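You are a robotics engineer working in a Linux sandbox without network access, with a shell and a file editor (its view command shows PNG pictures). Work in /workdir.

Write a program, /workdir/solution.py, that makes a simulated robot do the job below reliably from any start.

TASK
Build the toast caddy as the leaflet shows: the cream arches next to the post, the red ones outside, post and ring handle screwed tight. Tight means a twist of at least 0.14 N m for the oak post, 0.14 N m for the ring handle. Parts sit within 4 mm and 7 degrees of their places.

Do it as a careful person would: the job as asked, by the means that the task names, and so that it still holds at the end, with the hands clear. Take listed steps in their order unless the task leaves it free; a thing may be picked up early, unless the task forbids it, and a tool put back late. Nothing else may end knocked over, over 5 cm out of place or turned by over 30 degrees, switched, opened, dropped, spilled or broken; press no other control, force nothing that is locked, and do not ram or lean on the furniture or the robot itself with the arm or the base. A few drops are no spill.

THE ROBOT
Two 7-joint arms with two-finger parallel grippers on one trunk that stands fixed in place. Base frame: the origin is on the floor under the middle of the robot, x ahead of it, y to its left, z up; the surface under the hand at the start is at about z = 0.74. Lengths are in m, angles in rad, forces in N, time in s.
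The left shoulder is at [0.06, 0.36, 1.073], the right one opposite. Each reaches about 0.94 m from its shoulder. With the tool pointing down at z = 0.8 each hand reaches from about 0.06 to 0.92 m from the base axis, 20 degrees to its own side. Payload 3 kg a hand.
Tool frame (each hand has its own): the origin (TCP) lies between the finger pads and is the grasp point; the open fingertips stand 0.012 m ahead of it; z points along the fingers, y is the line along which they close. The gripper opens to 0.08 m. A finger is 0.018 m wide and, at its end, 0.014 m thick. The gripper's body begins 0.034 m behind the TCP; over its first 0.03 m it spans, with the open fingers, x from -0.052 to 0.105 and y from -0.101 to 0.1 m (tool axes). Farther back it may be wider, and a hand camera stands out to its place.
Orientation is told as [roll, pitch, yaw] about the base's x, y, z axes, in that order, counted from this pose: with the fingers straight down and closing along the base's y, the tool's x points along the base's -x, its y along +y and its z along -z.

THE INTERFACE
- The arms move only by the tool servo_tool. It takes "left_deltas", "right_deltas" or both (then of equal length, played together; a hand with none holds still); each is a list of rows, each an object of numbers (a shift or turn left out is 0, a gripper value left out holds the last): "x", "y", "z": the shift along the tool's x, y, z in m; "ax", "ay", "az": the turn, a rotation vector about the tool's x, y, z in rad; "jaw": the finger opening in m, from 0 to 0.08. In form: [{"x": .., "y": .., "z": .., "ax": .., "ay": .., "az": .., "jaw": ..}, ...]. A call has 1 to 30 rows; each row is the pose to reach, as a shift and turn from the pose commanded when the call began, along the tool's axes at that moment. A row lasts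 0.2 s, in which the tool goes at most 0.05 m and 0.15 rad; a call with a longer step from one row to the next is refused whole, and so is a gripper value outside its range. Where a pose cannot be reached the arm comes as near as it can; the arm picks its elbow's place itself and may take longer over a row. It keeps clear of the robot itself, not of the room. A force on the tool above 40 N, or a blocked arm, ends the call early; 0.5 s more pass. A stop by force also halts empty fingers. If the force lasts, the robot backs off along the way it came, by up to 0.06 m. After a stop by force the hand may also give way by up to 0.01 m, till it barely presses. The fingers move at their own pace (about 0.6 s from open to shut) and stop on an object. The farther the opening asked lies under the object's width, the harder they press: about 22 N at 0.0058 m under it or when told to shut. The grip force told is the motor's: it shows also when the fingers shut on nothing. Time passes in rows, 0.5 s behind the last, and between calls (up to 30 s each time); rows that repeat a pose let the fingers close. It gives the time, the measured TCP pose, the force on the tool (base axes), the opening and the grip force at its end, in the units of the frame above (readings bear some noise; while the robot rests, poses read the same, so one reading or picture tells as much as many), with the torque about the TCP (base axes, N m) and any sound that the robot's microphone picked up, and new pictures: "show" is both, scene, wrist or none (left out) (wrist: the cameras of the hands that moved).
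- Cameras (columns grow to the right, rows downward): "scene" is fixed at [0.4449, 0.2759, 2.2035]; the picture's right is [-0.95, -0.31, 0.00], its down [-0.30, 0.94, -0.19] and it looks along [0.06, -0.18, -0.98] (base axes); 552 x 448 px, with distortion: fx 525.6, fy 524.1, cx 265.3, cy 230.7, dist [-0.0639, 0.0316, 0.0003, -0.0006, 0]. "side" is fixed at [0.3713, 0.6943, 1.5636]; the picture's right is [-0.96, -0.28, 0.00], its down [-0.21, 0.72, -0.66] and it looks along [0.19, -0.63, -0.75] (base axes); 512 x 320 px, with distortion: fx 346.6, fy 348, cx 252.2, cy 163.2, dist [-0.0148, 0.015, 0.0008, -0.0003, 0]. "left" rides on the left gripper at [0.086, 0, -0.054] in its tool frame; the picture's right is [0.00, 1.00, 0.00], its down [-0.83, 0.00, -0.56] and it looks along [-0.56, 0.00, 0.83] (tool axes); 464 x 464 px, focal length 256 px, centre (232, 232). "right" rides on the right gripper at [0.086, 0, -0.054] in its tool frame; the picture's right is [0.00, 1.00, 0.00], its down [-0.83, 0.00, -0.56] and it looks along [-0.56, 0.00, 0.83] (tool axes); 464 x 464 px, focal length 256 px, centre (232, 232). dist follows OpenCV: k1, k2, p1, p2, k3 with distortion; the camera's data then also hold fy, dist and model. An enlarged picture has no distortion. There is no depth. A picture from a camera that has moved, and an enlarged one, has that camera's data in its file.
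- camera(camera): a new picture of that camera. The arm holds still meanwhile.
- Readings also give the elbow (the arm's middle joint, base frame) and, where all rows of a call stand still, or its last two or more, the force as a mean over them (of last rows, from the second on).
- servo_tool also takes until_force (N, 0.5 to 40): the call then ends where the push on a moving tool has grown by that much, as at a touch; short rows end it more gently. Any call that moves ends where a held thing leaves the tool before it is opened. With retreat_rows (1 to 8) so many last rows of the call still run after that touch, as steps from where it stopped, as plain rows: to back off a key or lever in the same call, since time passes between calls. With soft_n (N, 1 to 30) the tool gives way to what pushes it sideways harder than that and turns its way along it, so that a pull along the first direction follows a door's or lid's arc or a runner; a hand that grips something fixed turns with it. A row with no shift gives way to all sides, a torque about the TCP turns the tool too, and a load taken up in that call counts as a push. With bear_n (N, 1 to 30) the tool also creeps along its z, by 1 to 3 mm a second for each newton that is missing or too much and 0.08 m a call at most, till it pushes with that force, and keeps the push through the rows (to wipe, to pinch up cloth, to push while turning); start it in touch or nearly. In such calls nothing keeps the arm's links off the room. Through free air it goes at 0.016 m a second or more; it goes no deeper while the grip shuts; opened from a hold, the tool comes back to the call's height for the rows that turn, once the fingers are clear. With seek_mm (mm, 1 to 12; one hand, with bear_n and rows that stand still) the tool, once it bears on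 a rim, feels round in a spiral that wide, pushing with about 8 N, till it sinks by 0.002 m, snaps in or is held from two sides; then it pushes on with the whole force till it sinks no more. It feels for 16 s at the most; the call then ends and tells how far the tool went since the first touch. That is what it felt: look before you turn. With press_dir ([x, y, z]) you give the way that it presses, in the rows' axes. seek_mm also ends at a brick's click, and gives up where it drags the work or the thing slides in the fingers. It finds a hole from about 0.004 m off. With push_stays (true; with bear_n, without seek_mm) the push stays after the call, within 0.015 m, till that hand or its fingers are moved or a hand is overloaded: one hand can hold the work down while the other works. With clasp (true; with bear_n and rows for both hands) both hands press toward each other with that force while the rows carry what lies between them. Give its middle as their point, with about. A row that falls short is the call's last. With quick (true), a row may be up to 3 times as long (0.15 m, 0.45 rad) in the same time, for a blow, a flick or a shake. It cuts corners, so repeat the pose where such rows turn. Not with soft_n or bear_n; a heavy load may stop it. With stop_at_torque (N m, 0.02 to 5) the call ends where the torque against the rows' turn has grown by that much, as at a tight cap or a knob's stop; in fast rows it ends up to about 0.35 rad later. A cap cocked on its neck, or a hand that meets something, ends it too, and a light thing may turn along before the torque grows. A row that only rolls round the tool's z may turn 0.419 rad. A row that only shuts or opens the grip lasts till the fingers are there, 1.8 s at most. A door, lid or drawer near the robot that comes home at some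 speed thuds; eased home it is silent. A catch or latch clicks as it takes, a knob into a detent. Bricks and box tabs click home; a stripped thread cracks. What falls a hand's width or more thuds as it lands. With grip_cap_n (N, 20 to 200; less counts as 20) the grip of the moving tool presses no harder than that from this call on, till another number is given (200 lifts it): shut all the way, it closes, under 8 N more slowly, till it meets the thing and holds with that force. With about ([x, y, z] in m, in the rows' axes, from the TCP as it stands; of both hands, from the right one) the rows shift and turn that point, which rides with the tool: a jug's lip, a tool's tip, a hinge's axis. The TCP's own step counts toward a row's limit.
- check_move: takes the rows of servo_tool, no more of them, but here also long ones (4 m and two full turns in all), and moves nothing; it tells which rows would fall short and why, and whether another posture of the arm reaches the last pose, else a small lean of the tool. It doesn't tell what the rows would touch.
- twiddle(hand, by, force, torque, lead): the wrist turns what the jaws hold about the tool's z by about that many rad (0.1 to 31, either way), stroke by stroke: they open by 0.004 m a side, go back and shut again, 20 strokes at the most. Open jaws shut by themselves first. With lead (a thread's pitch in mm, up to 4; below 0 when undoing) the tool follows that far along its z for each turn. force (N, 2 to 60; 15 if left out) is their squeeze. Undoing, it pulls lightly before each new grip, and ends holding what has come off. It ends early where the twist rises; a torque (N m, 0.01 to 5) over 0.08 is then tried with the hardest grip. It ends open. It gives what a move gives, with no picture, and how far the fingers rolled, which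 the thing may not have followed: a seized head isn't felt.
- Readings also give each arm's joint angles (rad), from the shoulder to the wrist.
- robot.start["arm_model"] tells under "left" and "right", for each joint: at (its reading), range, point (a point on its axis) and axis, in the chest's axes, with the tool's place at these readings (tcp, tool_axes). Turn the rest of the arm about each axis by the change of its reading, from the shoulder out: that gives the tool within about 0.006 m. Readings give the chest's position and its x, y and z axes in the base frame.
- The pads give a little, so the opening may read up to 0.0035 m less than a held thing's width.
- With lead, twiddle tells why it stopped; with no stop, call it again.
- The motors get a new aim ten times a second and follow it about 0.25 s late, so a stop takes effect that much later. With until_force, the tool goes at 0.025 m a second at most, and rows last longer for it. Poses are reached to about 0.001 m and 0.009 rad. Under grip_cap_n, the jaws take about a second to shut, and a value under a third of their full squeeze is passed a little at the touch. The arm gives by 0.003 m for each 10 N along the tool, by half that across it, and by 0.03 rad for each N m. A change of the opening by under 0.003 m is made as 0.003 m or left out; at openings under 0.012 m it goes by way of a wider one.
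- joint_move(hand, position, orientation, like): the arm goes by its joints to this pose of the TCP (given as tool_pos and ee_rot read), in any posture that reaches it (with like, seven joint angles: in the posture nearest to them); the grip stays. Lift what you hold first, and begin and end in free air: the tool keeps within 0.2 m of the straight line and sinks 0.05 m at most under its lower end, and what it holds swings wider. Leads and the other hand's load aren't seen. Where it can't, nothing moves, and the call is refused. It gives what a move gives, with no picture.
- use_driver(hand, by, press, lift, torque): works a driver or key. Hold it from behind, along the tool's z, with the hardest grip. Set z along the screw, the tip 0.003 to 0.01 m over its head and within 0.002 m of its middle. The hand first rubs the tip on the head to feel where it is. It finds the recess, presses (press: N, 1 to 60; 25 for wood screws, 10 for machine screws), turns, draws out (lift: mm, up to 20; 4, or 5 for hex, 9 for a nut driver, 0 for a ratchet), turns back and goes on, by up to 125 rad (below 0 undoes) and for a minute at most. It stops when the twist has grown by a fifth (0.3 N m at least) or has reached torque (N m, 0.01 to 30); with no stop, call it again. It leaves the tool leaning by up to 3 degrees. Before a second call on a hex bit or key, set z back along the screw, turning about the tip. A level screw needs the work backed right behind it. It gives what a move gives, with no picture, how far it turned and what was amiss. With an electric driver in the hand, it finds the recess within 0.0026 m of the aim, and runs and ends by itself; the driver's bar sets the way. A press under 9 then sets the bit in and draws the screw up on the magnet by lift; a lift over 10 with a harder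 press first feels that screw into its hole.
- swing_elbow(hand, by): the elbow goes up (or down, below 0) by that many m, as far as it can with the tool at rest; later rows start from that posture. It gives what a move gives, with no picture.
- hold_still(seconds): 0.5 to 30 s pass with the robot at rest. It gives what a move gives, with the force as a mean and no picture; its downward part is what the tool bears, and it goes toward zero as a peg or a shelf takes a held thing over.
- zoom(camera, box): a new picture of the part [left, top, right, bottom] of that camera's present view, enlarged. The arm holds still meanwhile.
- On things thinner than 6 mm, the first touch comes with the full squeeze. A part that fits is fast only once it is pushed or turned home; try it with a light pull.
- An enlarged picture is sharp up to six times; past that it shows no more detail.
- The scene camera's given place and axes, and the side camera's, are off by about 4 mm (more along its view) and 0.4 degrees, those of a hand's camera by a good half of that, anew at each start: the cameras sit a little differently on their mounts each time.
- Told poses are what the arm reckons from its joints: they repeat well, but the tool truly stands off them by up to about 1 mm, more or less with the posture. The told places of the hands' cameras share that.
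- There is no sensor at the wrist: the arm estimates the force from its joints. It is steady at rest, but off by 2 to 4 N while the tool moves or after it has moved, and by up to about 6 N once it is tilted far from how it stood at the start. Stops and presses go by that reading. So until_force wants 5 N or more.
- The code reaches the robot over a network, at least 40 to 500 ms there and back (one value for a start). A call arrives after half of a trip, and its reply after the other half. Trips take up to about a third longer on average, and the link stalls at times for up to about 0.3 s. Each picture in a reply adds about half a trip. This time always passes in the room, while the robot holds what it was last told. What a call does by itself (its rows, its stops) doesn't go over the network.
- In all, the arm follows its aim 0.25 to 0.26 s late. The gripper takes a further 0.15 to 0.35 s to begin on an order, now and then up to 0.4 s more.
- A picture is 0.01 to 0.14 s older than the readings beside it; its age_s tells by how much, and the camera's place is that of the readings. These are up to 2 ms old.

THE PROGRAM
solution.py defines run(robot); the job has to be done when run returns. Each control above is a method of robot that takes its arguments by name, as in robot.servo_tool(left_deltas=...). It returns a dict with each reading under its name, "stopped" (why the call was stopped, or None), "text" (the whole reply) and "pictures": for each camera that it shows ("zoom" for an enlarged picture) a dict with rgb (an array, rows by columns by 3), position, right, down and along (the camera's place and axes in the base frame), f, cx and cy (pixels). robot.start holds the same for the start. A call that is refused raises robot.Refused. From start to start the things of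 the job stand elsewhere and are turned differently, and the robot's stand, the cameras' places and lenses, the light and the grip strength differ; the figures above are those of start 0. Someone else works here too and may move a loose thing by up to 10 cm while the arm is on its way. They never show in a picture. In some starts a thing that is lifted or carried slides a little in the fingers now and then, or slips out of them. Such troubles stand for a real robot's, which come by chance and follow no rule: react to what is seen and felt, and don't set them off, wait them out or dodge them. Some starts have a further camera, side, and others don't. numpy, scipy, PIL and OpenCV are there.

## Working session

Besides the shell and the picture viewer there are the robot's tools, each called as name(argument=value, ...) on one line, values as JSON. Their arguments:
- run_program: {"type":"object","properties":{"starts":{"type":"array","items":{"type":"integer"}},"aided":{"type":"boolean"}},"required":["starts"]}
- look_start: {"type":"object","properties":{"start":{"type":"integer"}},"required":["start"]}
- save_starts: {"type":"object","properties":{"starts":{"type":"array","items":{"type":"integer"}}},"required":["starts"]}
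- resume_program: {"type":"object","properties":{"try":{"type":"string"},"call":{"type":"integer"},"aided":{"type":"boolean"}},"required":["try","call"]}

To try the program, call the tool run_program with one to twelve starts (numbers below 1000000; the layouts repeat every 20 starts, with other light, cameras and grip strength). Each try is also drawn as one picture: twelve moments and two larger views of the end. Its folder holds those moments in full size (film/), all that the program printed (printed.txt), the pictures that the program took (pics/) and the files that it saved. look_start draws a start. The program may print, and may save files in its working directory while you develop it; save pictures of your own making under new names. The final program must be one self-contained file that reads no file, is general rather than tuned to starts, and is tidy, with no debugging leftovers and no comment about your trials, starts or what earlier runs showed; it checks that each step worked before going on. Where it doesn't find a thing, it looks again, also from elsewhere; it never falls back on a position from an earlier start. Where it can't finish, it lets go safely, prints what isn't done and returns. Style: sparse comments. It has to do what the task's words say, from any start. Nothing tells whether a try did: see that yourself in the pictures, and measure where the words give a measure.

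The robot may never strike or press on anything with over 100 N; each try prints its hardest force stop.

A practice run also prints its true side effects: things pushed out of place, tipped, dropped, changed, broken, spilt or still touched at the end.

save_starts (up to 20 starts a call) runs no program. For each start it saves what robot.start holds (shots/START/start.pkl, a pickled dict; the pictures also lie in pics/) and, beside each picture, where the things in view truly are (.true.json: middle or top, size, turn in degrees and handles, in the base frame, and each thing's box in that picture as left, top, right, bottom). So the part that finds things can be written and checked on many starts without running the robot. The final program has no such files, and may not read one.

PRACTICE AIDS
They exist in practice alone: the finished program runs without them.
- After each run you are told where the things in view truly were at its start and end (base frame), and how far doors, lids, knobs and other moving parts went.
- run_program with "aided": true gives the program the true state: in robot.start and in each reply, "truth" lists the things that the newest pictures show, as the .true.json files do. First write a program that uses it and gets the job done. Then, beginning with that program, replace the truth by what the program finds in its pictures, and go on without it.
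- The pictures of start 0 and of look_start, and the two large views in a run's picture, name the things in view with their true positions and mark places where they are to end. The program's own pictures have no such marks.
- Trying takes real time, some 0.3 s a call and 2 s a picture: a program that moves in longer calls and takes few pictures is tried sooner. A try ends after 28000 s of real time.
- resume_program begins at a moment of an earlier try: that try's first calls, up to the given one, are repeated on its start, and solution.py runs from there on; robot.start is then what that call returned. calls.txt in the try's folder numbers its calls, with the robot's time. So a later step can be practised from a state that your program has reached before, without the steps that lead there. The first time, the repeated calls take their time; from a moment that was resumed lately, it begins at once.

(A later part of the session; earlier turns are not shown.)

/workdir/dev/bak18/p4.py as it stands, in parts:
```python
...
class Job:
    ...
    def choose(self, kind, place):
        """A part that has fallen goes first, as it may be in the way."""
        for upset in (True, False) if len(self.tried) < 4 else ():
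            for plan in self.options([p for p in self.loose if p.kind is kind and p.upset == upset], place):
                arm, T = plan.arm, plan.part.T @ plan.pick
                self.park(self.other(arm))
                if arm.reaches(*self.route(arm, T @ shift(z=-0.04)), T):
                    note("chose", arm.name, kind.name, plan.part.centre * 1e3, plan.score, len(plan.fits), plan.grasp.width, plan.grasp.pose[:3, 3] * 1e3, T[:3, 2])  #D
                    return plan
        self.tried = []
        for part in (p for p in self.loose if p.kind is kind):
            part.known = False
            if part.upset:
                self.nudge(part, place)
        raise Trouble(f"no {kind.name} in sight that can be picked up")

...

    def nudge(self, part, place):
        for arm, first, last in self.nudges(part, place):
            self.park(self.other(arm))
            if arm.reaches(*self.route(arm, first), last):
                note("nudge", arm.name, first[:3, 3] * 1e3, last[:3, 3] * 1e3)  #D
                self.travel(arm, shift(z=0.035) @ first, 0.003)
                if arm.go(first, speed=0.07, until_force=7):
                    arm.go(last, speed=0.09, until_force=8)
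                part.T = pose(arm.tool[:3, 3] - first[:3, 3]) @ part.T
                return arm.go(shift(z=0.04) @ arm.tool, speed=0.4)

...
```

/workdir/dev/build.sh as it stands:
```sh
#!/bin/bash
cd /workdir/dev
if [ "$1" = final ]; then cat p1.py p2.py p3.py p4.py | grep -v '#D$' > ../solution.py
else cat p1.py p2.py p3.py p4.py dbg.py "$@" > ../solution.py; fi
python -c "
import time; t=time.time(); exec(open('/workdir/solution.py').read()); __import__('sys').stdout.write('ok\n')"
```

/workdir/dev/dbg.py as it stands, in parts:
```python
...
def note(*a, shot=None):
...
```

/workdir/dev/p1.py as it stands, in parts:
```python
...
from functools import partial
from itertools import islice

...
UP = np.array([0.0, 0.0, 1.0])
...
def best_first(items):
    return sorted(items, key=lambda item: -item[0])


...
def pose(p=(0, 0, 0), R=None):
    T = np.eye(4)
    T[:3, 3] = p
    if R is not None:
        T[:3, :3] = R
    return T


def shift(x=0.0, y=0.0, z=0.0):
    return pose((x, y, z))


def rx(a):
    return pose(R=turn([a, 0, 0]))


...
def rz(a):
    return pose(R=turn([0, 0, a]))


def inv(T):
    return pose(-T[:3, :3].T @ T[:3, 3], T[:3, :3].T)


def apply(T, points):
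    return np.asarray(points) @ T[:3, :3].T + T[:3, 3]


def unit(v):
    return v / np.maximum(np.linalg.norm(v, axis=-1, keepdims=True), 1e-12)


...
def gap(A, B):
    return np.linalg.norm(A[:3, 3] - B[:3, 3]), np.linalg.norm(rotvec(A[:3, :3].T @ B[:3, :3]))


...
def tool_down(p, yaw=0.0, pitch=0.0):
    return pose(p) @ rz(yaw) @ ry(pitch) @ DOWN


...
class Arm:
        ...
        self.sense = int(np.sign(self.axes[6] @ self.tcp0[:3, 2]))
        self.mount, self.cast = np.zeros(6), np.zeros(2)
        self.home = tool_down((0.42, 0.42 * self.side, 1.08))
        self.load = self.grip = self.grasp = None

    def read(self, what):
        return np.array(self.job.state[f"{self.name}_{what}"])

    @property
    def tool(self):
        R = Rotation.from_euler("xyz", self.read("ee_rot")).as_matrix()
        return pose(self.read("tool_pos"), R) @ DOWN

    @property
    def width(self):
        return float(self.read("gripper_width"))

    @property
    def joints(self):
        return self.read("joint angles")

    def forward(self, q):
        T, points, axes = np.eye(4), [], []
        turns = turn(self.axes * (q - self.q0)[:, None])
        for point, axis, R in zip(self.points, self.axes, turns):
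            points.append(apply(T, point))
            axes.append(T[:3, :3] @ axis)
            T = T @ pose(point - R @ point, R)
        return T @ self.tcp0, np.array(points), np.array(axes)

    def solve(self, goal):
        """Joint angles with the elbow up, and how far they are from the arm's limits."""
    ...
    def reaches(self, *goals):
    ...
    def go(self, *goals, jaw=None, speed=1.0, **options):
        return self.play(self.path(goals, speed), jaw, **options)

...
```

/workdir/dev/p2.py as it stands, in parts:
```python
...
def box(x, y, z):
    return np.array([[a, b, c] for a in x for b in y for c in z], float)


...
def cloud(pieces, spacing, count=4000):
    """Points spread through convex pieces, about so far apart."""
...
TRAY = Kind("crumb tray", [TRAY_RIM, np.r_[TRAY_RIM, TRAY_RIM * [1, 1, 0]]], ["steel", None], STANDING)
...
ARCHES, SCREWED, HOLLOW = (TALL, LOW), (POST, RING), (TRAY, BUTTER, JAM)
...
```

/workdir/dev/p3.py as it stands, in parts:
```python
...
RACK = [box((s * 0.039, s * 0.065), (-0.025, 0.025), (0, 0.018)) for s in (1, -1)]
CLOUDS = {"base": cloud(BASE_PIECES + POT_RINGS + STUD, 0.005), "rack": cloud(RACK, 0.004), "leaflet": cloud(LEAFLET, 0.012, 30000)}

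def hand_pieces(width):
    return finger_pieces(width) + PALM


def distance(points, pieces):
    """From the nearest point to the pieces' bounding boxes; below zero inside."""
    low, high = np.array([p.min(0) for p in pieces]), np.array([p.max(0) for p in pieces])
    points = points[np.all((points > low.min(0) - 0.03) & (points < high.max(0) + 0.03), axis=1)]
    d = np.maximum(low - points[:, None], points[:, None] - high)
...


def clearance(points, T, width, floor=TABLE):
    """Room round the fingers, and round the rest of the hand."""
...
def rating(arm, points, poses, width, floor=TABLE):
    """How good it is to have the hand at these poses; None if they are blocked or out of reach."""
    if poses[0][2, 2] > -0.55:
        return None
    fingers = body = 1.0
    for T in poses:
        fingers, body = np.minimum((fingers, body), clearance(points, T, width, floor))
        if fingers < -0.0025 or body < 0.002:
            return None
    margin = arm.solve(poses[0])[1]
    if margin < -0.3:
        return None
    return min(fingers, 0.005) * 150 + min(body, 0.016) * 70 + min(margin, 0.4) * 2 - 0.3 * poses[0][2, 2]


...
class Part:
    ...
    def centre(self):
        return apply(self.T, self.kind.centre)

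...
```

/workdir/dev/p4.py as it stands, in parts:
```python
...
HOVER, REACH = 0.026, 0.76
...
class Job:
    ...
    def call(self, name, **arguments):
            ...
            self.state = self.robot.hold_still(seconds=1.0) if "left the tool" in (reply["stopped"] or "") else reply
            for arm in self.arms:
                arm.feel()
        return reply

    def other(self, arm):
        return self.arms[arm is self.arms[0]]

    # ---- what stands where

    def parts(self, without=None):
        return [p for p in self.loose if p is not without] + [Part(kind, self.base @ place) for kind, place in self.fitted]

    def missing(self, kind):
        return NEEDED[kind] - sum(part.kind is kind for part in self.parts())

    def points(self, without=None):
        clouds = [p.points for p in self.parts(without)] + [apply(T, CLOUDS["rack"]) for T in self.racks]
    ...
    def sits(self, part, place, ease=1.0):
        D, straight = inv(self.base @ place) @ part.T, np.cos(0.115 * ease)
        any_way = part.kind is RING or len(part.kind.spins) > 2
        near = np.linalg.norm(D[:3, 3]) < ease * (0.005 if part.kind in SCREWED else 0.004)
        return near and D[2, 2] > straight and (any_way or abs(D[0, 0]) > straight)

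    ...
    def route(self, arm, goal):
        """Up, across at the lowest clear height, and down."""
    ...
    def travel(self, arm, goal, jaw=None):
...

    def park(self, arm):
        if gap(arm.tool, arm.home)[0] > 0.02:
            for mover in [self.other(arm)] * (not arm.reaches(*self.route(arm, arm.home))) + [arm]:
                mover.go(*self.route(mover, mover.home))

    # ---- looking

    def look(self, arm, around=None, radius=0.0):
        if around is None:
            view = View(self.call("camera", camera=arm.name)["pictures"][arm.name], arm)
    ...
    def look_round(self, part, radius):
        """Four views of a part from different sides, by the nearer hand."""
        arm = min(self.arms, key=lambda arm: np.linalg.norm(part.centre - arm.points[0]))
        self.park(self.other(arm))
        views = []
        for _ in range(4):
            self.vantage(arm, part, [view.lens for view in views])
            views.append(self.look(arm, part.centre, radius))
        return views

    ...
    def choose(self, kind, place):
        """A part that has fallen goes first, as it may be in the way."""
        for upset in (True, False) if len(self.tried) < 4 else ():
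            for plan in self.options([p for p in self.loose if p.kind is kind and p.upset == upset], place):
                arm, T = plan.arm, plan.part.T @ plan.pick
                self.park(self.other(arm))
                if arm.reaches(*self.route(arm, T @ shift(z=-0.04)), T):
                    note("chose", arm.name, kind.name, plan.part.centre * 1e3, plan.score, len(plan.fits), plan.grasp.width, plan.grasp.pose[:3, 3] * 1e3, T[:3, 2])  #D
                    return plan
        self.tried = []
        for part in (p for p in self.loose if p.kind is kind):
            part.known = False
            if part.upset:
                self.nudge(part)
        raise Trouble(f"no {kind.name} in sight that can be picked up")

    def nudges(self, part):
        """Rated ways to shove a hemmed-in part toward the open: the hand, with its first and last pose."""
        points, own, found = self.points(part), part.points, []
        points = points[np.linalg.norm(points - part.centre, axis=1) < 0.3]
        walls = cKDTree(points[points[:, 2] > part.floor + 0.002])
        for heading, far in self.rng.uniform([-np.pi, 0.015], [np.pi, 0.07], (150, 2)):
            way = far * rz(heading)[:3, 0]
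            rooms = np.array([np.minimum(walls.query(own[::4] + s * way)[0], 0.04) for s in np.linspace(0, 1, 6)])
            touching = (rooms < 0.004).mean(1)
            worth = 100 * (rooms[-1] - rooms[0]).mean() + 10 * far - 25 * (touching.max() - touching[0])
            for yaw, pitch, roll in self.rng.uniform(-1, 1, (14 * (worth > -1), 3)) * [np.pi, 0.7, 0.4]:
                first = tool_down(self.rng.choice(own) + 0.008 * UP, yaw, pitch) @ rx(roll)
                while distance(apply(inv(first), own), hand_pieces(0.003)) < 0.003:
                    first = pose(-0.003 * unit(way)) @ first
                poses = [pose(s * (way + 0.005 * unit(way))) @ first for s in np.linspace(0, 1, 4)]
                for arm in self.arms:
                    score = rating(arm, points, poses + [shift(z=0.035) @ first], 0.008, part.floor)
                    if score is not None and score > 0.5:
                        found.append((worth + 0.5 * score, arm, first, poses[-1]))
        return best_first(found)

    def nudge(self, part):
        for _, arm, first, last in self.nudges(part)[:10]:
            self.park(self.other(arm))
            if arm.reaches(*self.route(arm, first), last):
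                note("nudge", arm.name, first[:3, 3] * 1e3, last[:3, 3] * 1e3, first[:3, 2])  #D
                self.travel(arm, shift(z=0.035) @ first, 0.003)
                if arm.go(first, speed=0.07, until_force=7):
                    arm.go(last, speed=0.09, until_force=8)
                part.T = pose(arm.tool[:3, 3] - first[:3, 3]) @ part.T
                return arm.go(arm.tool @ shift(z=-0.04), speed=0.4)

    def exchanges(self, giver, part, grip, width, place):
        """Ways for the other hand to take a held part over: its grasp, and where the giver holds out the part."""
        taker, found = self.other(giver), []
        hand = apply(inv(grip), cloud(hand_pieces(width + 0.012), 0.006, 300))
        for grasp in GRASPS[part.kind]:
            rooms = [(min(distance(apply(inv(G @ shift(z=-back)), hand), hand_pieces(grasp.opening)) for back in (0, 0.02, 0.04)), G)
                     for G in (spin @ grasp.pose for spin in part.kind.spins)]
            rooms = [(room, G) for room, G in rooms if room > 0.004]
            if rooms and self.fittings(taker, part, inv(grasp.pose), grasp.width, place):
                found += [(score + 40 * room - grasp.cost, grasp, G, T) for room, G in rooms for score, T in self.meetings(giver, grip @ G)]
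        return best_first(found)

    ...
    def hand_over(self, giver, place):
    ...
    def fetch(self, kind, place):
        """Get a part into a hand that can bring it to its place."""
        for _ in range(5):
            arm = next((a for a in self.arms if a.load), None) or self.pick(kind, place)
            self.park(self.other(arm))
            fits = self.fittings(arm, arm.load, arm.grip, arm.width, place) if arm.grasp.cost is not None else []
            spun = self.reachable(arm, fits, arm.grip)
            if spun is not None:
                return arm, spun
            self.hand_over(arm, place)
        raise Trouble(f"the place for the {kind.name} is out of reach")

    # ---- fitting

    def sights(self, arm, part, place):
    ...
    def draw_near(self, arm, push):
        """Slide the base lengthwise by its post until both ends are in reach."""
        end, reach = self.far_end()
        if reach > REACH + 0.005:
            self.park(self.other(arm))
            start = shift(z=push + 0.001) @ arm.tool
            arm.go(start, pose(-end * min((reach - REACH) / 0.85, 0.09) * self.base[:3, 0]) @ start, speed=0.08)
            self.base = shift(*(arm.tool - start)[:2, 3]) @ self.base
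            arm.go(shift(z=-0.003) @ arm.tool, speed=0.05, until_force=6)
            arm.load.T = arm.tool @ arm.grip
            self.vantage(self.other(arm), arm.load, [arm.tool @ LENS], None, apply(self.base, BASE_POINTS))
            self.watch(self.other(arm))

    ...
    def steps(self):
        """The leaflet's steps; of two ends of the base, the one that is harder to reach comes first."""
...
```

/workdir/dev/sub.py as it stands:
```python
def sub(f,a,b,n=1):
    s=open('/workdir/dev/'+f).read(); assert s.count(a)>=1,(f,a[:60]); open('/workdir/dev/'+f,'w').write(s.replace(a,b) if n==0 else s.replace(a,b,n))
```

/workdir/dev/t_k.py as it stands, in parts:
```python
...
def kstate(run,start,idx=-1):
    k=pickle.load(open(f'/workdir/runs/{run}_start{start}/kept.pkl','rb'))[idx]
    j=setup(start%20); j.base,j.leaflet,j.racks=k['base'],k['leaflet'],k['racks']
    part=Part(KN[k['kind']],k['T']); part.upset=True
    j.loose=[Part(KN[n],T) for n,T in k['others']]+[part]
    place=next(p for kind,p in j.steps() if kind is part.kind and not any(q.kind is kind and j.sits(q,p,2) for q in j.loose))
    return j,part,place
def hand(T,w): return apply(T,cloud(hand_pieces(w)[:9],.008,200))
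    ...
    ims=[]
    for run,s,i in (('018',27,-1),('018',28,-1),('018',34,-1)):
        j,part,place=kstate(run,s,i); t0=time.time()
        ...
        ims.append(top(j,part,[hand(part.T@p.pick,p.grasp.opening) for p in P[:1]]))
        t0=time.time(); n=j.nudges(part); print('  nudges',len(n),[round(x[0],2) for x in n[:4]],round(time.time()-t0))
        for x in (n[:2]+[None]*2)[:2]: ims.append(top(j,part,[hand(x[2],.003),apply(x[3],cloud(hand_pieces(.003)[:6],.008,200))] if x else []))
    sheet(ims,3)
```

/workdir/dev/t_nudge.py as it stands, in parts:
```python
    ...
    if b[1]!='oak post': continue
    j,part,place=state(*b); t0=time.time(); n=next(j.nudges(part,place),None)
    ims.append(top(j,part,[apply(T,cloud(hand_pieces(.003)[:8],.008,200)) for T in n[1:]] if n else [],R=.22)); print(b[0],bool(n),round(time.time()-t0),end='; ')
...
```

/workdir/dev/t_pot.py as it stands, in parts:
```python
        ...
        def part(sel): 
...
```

```bash
cd /workdir/dev; python - <<'EOF'
from sub import sub
sub('p1.py','''    def forward(self, q):
''','''    @property
    def wound(self):
        """The shoulder has turned itself round, which costs reach."""
        return abs(self.joints[2]) > 1.3

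    def forward(self, q):
''')
sub('p4.py','''                mover.go(*self.route(mover, mover.home))
''','''                mover.go(*self.route(mover, mover.home))
        if arm.wound and gap(arm.tool, self.other(arm).tool)[0] > 0.45:
            note("unwind", arm.name, arm.joints)  #D
            self.call("joint_move", hand=arm.name, position=arm.read("tool_pos").tolist(), orientation=arm.read("ee_rot").tolist(),
                      like=arm.solve(arm.tool)[0].tolist())
''')
sub('p4.py','''            if spun is not None:
                return arm, spun
            self.hand_over(arm, place)
''','''            if spun is not None:
                return arm, spun
            if fits and arm.wound:
                self.park(arm)
            else:
                self.hand_over(arm, place)
''')
sub('p4.py','''        """A part that has fallen goes first, as it may be in the way."""
''','''        """A part that has fallen goes first, as it may be in the way."""
        for arm in (arm for arm in self.arms if arm.wound):
            self.park(arm)
''')
sub('p3.py','return min(fingers, 0.005) * 150 +','return min(fingers, 0.005) * 150 + min(fingers, 0) * 300 +')
sub('p4.py','''            start = shift(z=push + 0.001) @ arm.tool
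            arm.go(start, pose(-end * min((reach - REACH) / 0.85, 0.09) * self.base[:3, 0]) @ start, speed=0.08)
''','''            start, needed = shift(z=push + 0.001) @ arm.tool, (reach - REACH) / 0.85
            way = -end * np.clip(needed - 0.02, min(needed, 0.043), 0.09) * self.base[:3, 0]
            arm.go(start, pose(way) @ start, speed=0.08)
''')
sub('p4.py','''        near = np.linalg.norm(D[:3, 3]) < ease * (0.005 if part.kind in SCREWED else 0.004)
''','''        near = np.linalg.norm(D[:3, 3]) < ease * (0.005 if part.kind in SCREWED else 0.004 if part.kind in ARCHES else 0.0032)
''')
s=open('p4.py').read()
a=s.index('    def nudges(self, part):'); b=s.index('    def nudge(self, part):')
s=s[:a]+'''    def shoves(self, part, place, points):
        """Shifts for a hemmed-in part, with their worth: toward the open, or for a tray that is nearly home, the rest of the way."""
        rest = (self.base @ place - part.T)[:3, 3] * [1, 1, 0]
        if part.kind is TRAY and np.linalg.norm(rest) < 0.03:
            yield from [(3, rest + 0.001 * unit(rest))] * 30
        walls = cKDTree(points[points[:, 2] > part.floor + 0.002])
        for heading, far in self.rng.uniform([-np.pi, 0.015], [np.pi, 0.07], (120, 2)):
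            way = far * rz(heading)[:3, 0]
            rooms = np.array([np.minimum(walls.query(part.points[::4] + s * way)[0], 0.04) for s in np.linspace(0, 1, 6)])
            touching = (rooms < 0.004).mean(1)
            yield 100 * (rooms[-1] - rooms[0]).mean() + 10 * far - 25 * (touching.max() - touching[0]), way

    def nudges(self, part, place):
        """Rated ways to shove a part with shut fingers: the hand, with its first and last pose."""
        points, own, fingers, found = self.points(part), part.points, hand_pieces(0.003), []
        points = points[np.linalg.norm(points - part.centre, axis=1) < 0.3]
        for worth, way in best_first(self.shoves(part, place, points))[:60]:
            for yaw, pitch, roll in self.rng.uniform(-1, 1, (20, 3)) * [np.pi, 0.7, 0.4]:
                first = tool_down(self.rng.choice(own) + 0.008 * UP, yaw, pitch) @ rx(roll)
                while distance(apply(inv(first), own), fingers) < 0.003:
                    first = pose(-0.002 * unit(way)) @ first
                poses = [pose(s * (way + 0.005 * unit(way))) @ first for s in np.linspace(0, 1, 4)]
                for arm in self.arms:
                    score = rating(arm, points, poses + [shift(z=0.035) @ first], 0.008, part.floor)
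                    if score is not None and score > 0.5:
                        found.append((worth + 0.5 * score, arm, first, poses[-1]))
        return best_first(found)

'''+s[b:]
s=s.replace('def nudge(self, part):','def nudge(self, part, place):').replace('self.nudges(part)[:10]','self.nudges(part, place)[:10]').replace('self.nudge(part)','self.nudge(part, place)')
open('p4.py','w').write(s)
sub('t_k.py','j.nudges(part)','j.nudges(part,place)')
sub('t_k.py',"(('018',27,-1),('018',28,-1),('018',34,-1))","(('018',27,-1),('019',52,0),('018',34,-1))")
sub('t_k.py',"    place=next(p for kind,p in j.steps() if kind is part.kind and not any(q.kind is kind and j.sits(q,p,2) for q in j.loose))","    place=next(p for kind,p in j.steps() if kind is part.kind and not any(q.kind is kind and q is not part and j.sits(q,p,2) for q in j.loose))")
EOF
python t_k.py; python t_plan.py 0 11 12 17 18
```

```text
27 2 [(np.float64(-1.0), 0.046, array([-0.,  0.])), (np.float64(-1.6), 0.046, array([-0.,  0.]))] 5
  nudges 0 [] 62
52 3 [(np.float64(-1.3), 0.074, array([-0.  ,  0.01])), (np.float64(-1.4), 0.074, array([-0.  ,  0.01])), (np.float64(-1.6), 0.074, array([-0.,  0.]))] 4
  nudges 270 [np.float64(4.48), np.float64(4.47), np.float64(4.45), np.float64(4.44)] 73
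34 9 [(np.float64(0.1), 0.005, array([-0.  ,  0.01])), (np.float64(0.1), 0.005, array([-0.  ,  0.01])), (np.float64(-0.1), 0.005, array([-0.  ,  0.01])), (np.float64(-0.1), 0.005, array([-0.  ,  0.01]))] 16
  nudges 0 [] 47
0 0.779 crR:1.6x0 w74 z-1.00 riR:2.3x32 w25 z-1.00 11s
11 0.810 crR:2.3 riR:2.3x7 w25 z-1.00 8s
12 0.745 riR:2.3x9 w25 z-1.00 8s
17 0.782 crL:1.2 riR:2.2x28 w25 z-1.00 9s
18 0.752 crR:0.7x0 w74 z-0.88 riR:2.1x24 w25 z-0.97 11s
```

View /workdir/dev/m.png

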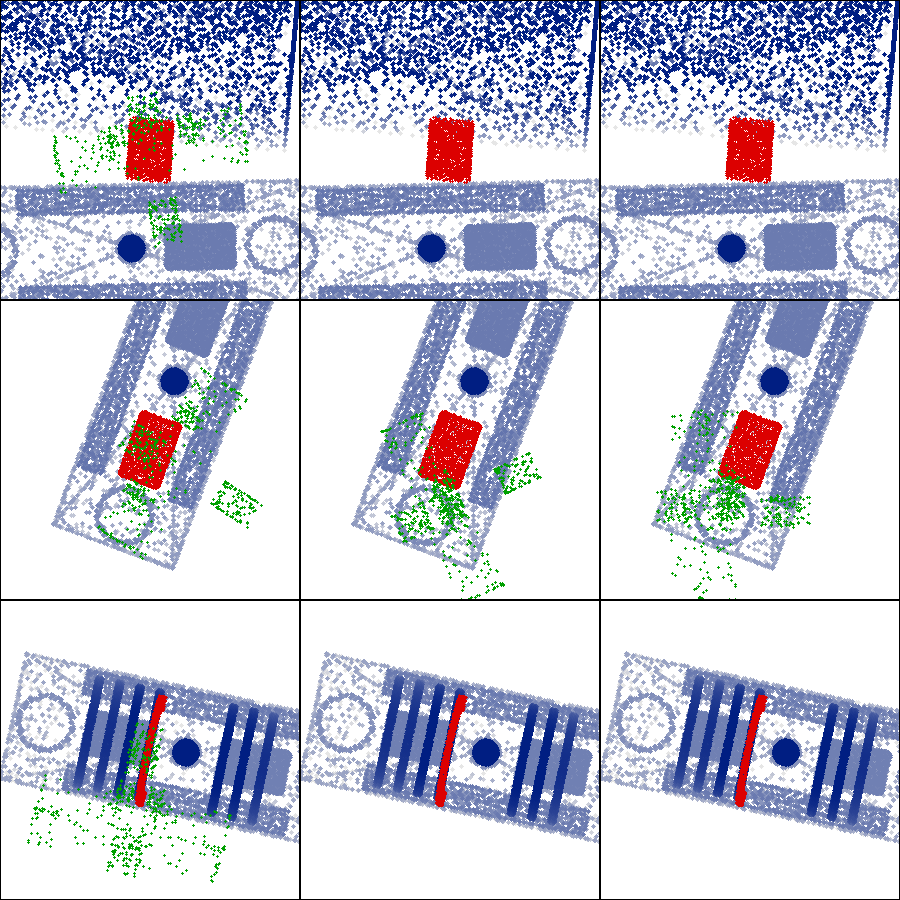

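```bash
cd /workdir/dev; python - <<'EOF'
from sub import sub
s=open('p4.py').read()
a=s.index('    def shoves(self'); b=s.index('    def exchanges(')
s=s[:a]+'''    def nudges(self, part, place):
        """Ways to shove a hemmed-in part toward the open, or a tray that is nearly home the rest of the way."""
        points, own, found = self.points(part), part.points, []
        points = points[np.linalg.norm(points - part.centre, axis=1) < 0.2]
        walls, rest = cKDTree(points[points[:, 2] > part.floor + 0.002]), (self.base @ place - part.T)[:2, 3]
        for heading, yaw, pitch, roll in self.rng.uniform(-1, 1, (2500, 4)) * [np.pi, np.pi, 0.7, 0.4]:
            homing = part.kind is TRAY and np.linalg.norm(rest) < 0.03 and heading > 2
            way = np.r_[unit(rest), 0] if homing else rz(heading)[:3, 0]
            first = tool_down(self.rng.choice(own) + 0.007 * UP, yaw, pitch) @ rx(roll)
            while distance(apply(inv(first), own), [SHUT]) < 0.003:
                first = pose(-0.002 * way) @ first
            if min(*clearance(points, first, 0.003, part.floor), clearance(own, first, 0.003)[1]) < 0.002:
                continue
            steps = np.linspace(0, np.linalg.norm(rest) + 0.001 if homing else self.rng.uniform(0.02, 0.08), 8)
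            steps = list(takewhile(lambda s: min(clearance(points, pose((s + 0.005) * way) @ first, 0.003, part.floor)) > 0.002, steps))
            if len(steps) > 4:
                rooms = np.array([np.minimum(walls.query(own[::4] + s * way)[0], 0.04) for s in steps])
                touching = (rooms < 0.004).mean(1)
                worth = 100 * (rooms[-1] - rooms[0]).mean() + 10 * steps[-1] - 25 * (touching.max() - touching[0])
                found.append((len(steps) if homing else worth, first, pose((steps[-1] + 0.005) * way) @ first))
        return best_first(found)

    def nudge(self, part, place):
        arm = self.nearer(part)
        self.park(self.other(arm))
        for _, first, last in self.nudges(part, place)[:20]:
            above = shift(z=0.035) @ first
            if rating(arm, self.points(), [above], 0.003) is not None and arm.reaches(*self.route(arm, above), first, last):
                note("nudge", arm.name, first[:3, 3] * 1e3, last[:3, 3] * 1e3, first[:3, 2])  #D
                self.travel(arm, above, 0.003)
                if arm.go(first, speed=0.07, until_force=7):
                    arm.go(last, speed=0.09, until_force=8)
                part.T = pose(arm.tool[:3, 3] - first[:3, 3]) @ part.T
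                return arm.go(arm.tool @ shift(z=-0.04), speed=0.4)

'''+s[b:]
open('p4.py','w').write(s)
sub('p4.py','''        arm = min(self.arms, key=lambda arm: np.linalg.norm(part.centre - arm.points[0]))
''','''        arm = self.nearer(part)
''')
sub('p4.py','''    # ---- what stands where
''','''    def nearer(self, part):
        return self.arms[int(part.centre[1] < 0)]

    # ---- what stands where
''')
sub('p1.py','import islice','import islice, takewhile')
sub('p3.py','''CLOUDS = {''','''SHUT = box((-0.009, 0.009), (-0.0155, 0.0155), (-0.034, 0.012))
CLOUDS = {''')
sub('t_k.py','[hand(x[2],.003),apply(x[3],cloud(hand_pieces(.003)[:6],.008,200))]','[apply(x[1],cloud([SHUT],.004,200)),np.linspace(x[1][:3,3],x[2][:3,3],30)]')
sub('t_k.py',"('018',34,-1))","('018',34,-1),('018',28,-1))")
EOF
python t_k.py
```

```text
27 2 [(np.float64(-1.0), 0.046, array([-0.,  0.])), (np.float64(-1.6), 0.046, array([-0.,  0.]))] 5
  nudges 2 [np.float64(0.06), np.float64(-0.41)] 17
52 3 [(np.float64(-1.3), 0.074, array([-0.  ,  0.01])), (np.float64(-1.4), 0.074, array([-0.  ,  0.01])), (np.float64(-1.6), 0.074, array([-0.,  0.]))] 4
  nudges 41 [8, 8, 8, 8] 18
34 9 [(np.float64(0.1), 0.005, array([-0.  ,  0.01])), (np.float64(0.1), 0.005, array([-0.  ,  0.01])), (np.float64(-0.1), 0.005, array([-0.  ,  0.01])), (np.float64(-0.1), 0.005, array([-0.  ,  0.01]))] 15
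  nudges 0 [] 16
28 12 [(np.float64(-0.6), 0.014, array([0.  , 0.02])), (np.float64(-0.9), 0.014, array([0.  , 0.01])), (np.float64(-1.1), 0.014, array([-0.  ,  0.01])), (np.float64(-1.3), 0.014, array([-0.,  0.]))] 3
  nudges 61 [np.float64(1.84), np.float64(1.77), np.float64(1.64), np.float64(1.48)] 15
```

View /workdir/dev/m.png

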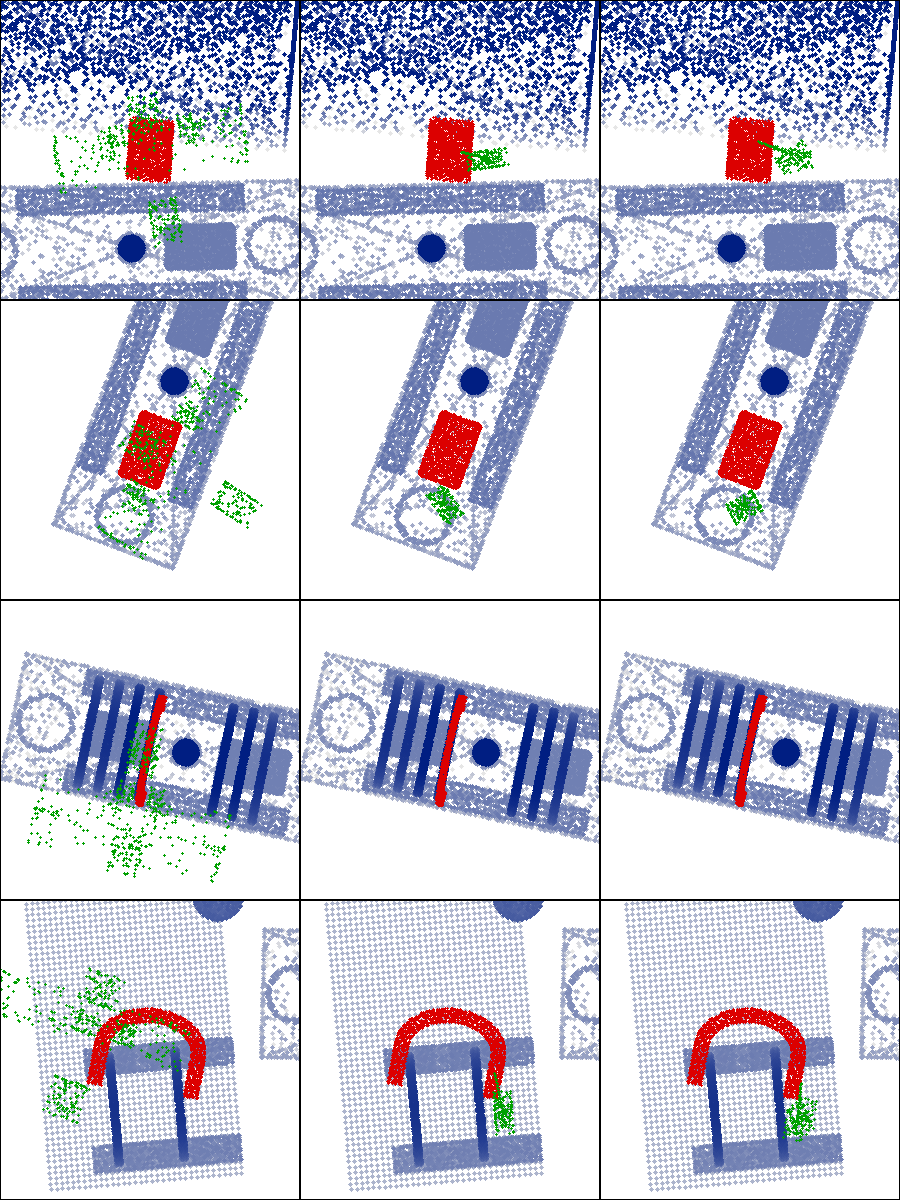

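```bash
cd /workdir/dev
cat dr.py; echo 'MOST = 6' >> dr.py; ./build.sh dr.py
```

```text
DROP = {"oak post": 0.5, "crumb tray": 0.4, "cream arch": 0.3, "red arch": 0.3, "butter pot": 0.5, "jam pot": 0.5, "ring handle": 0.5}
ok
```

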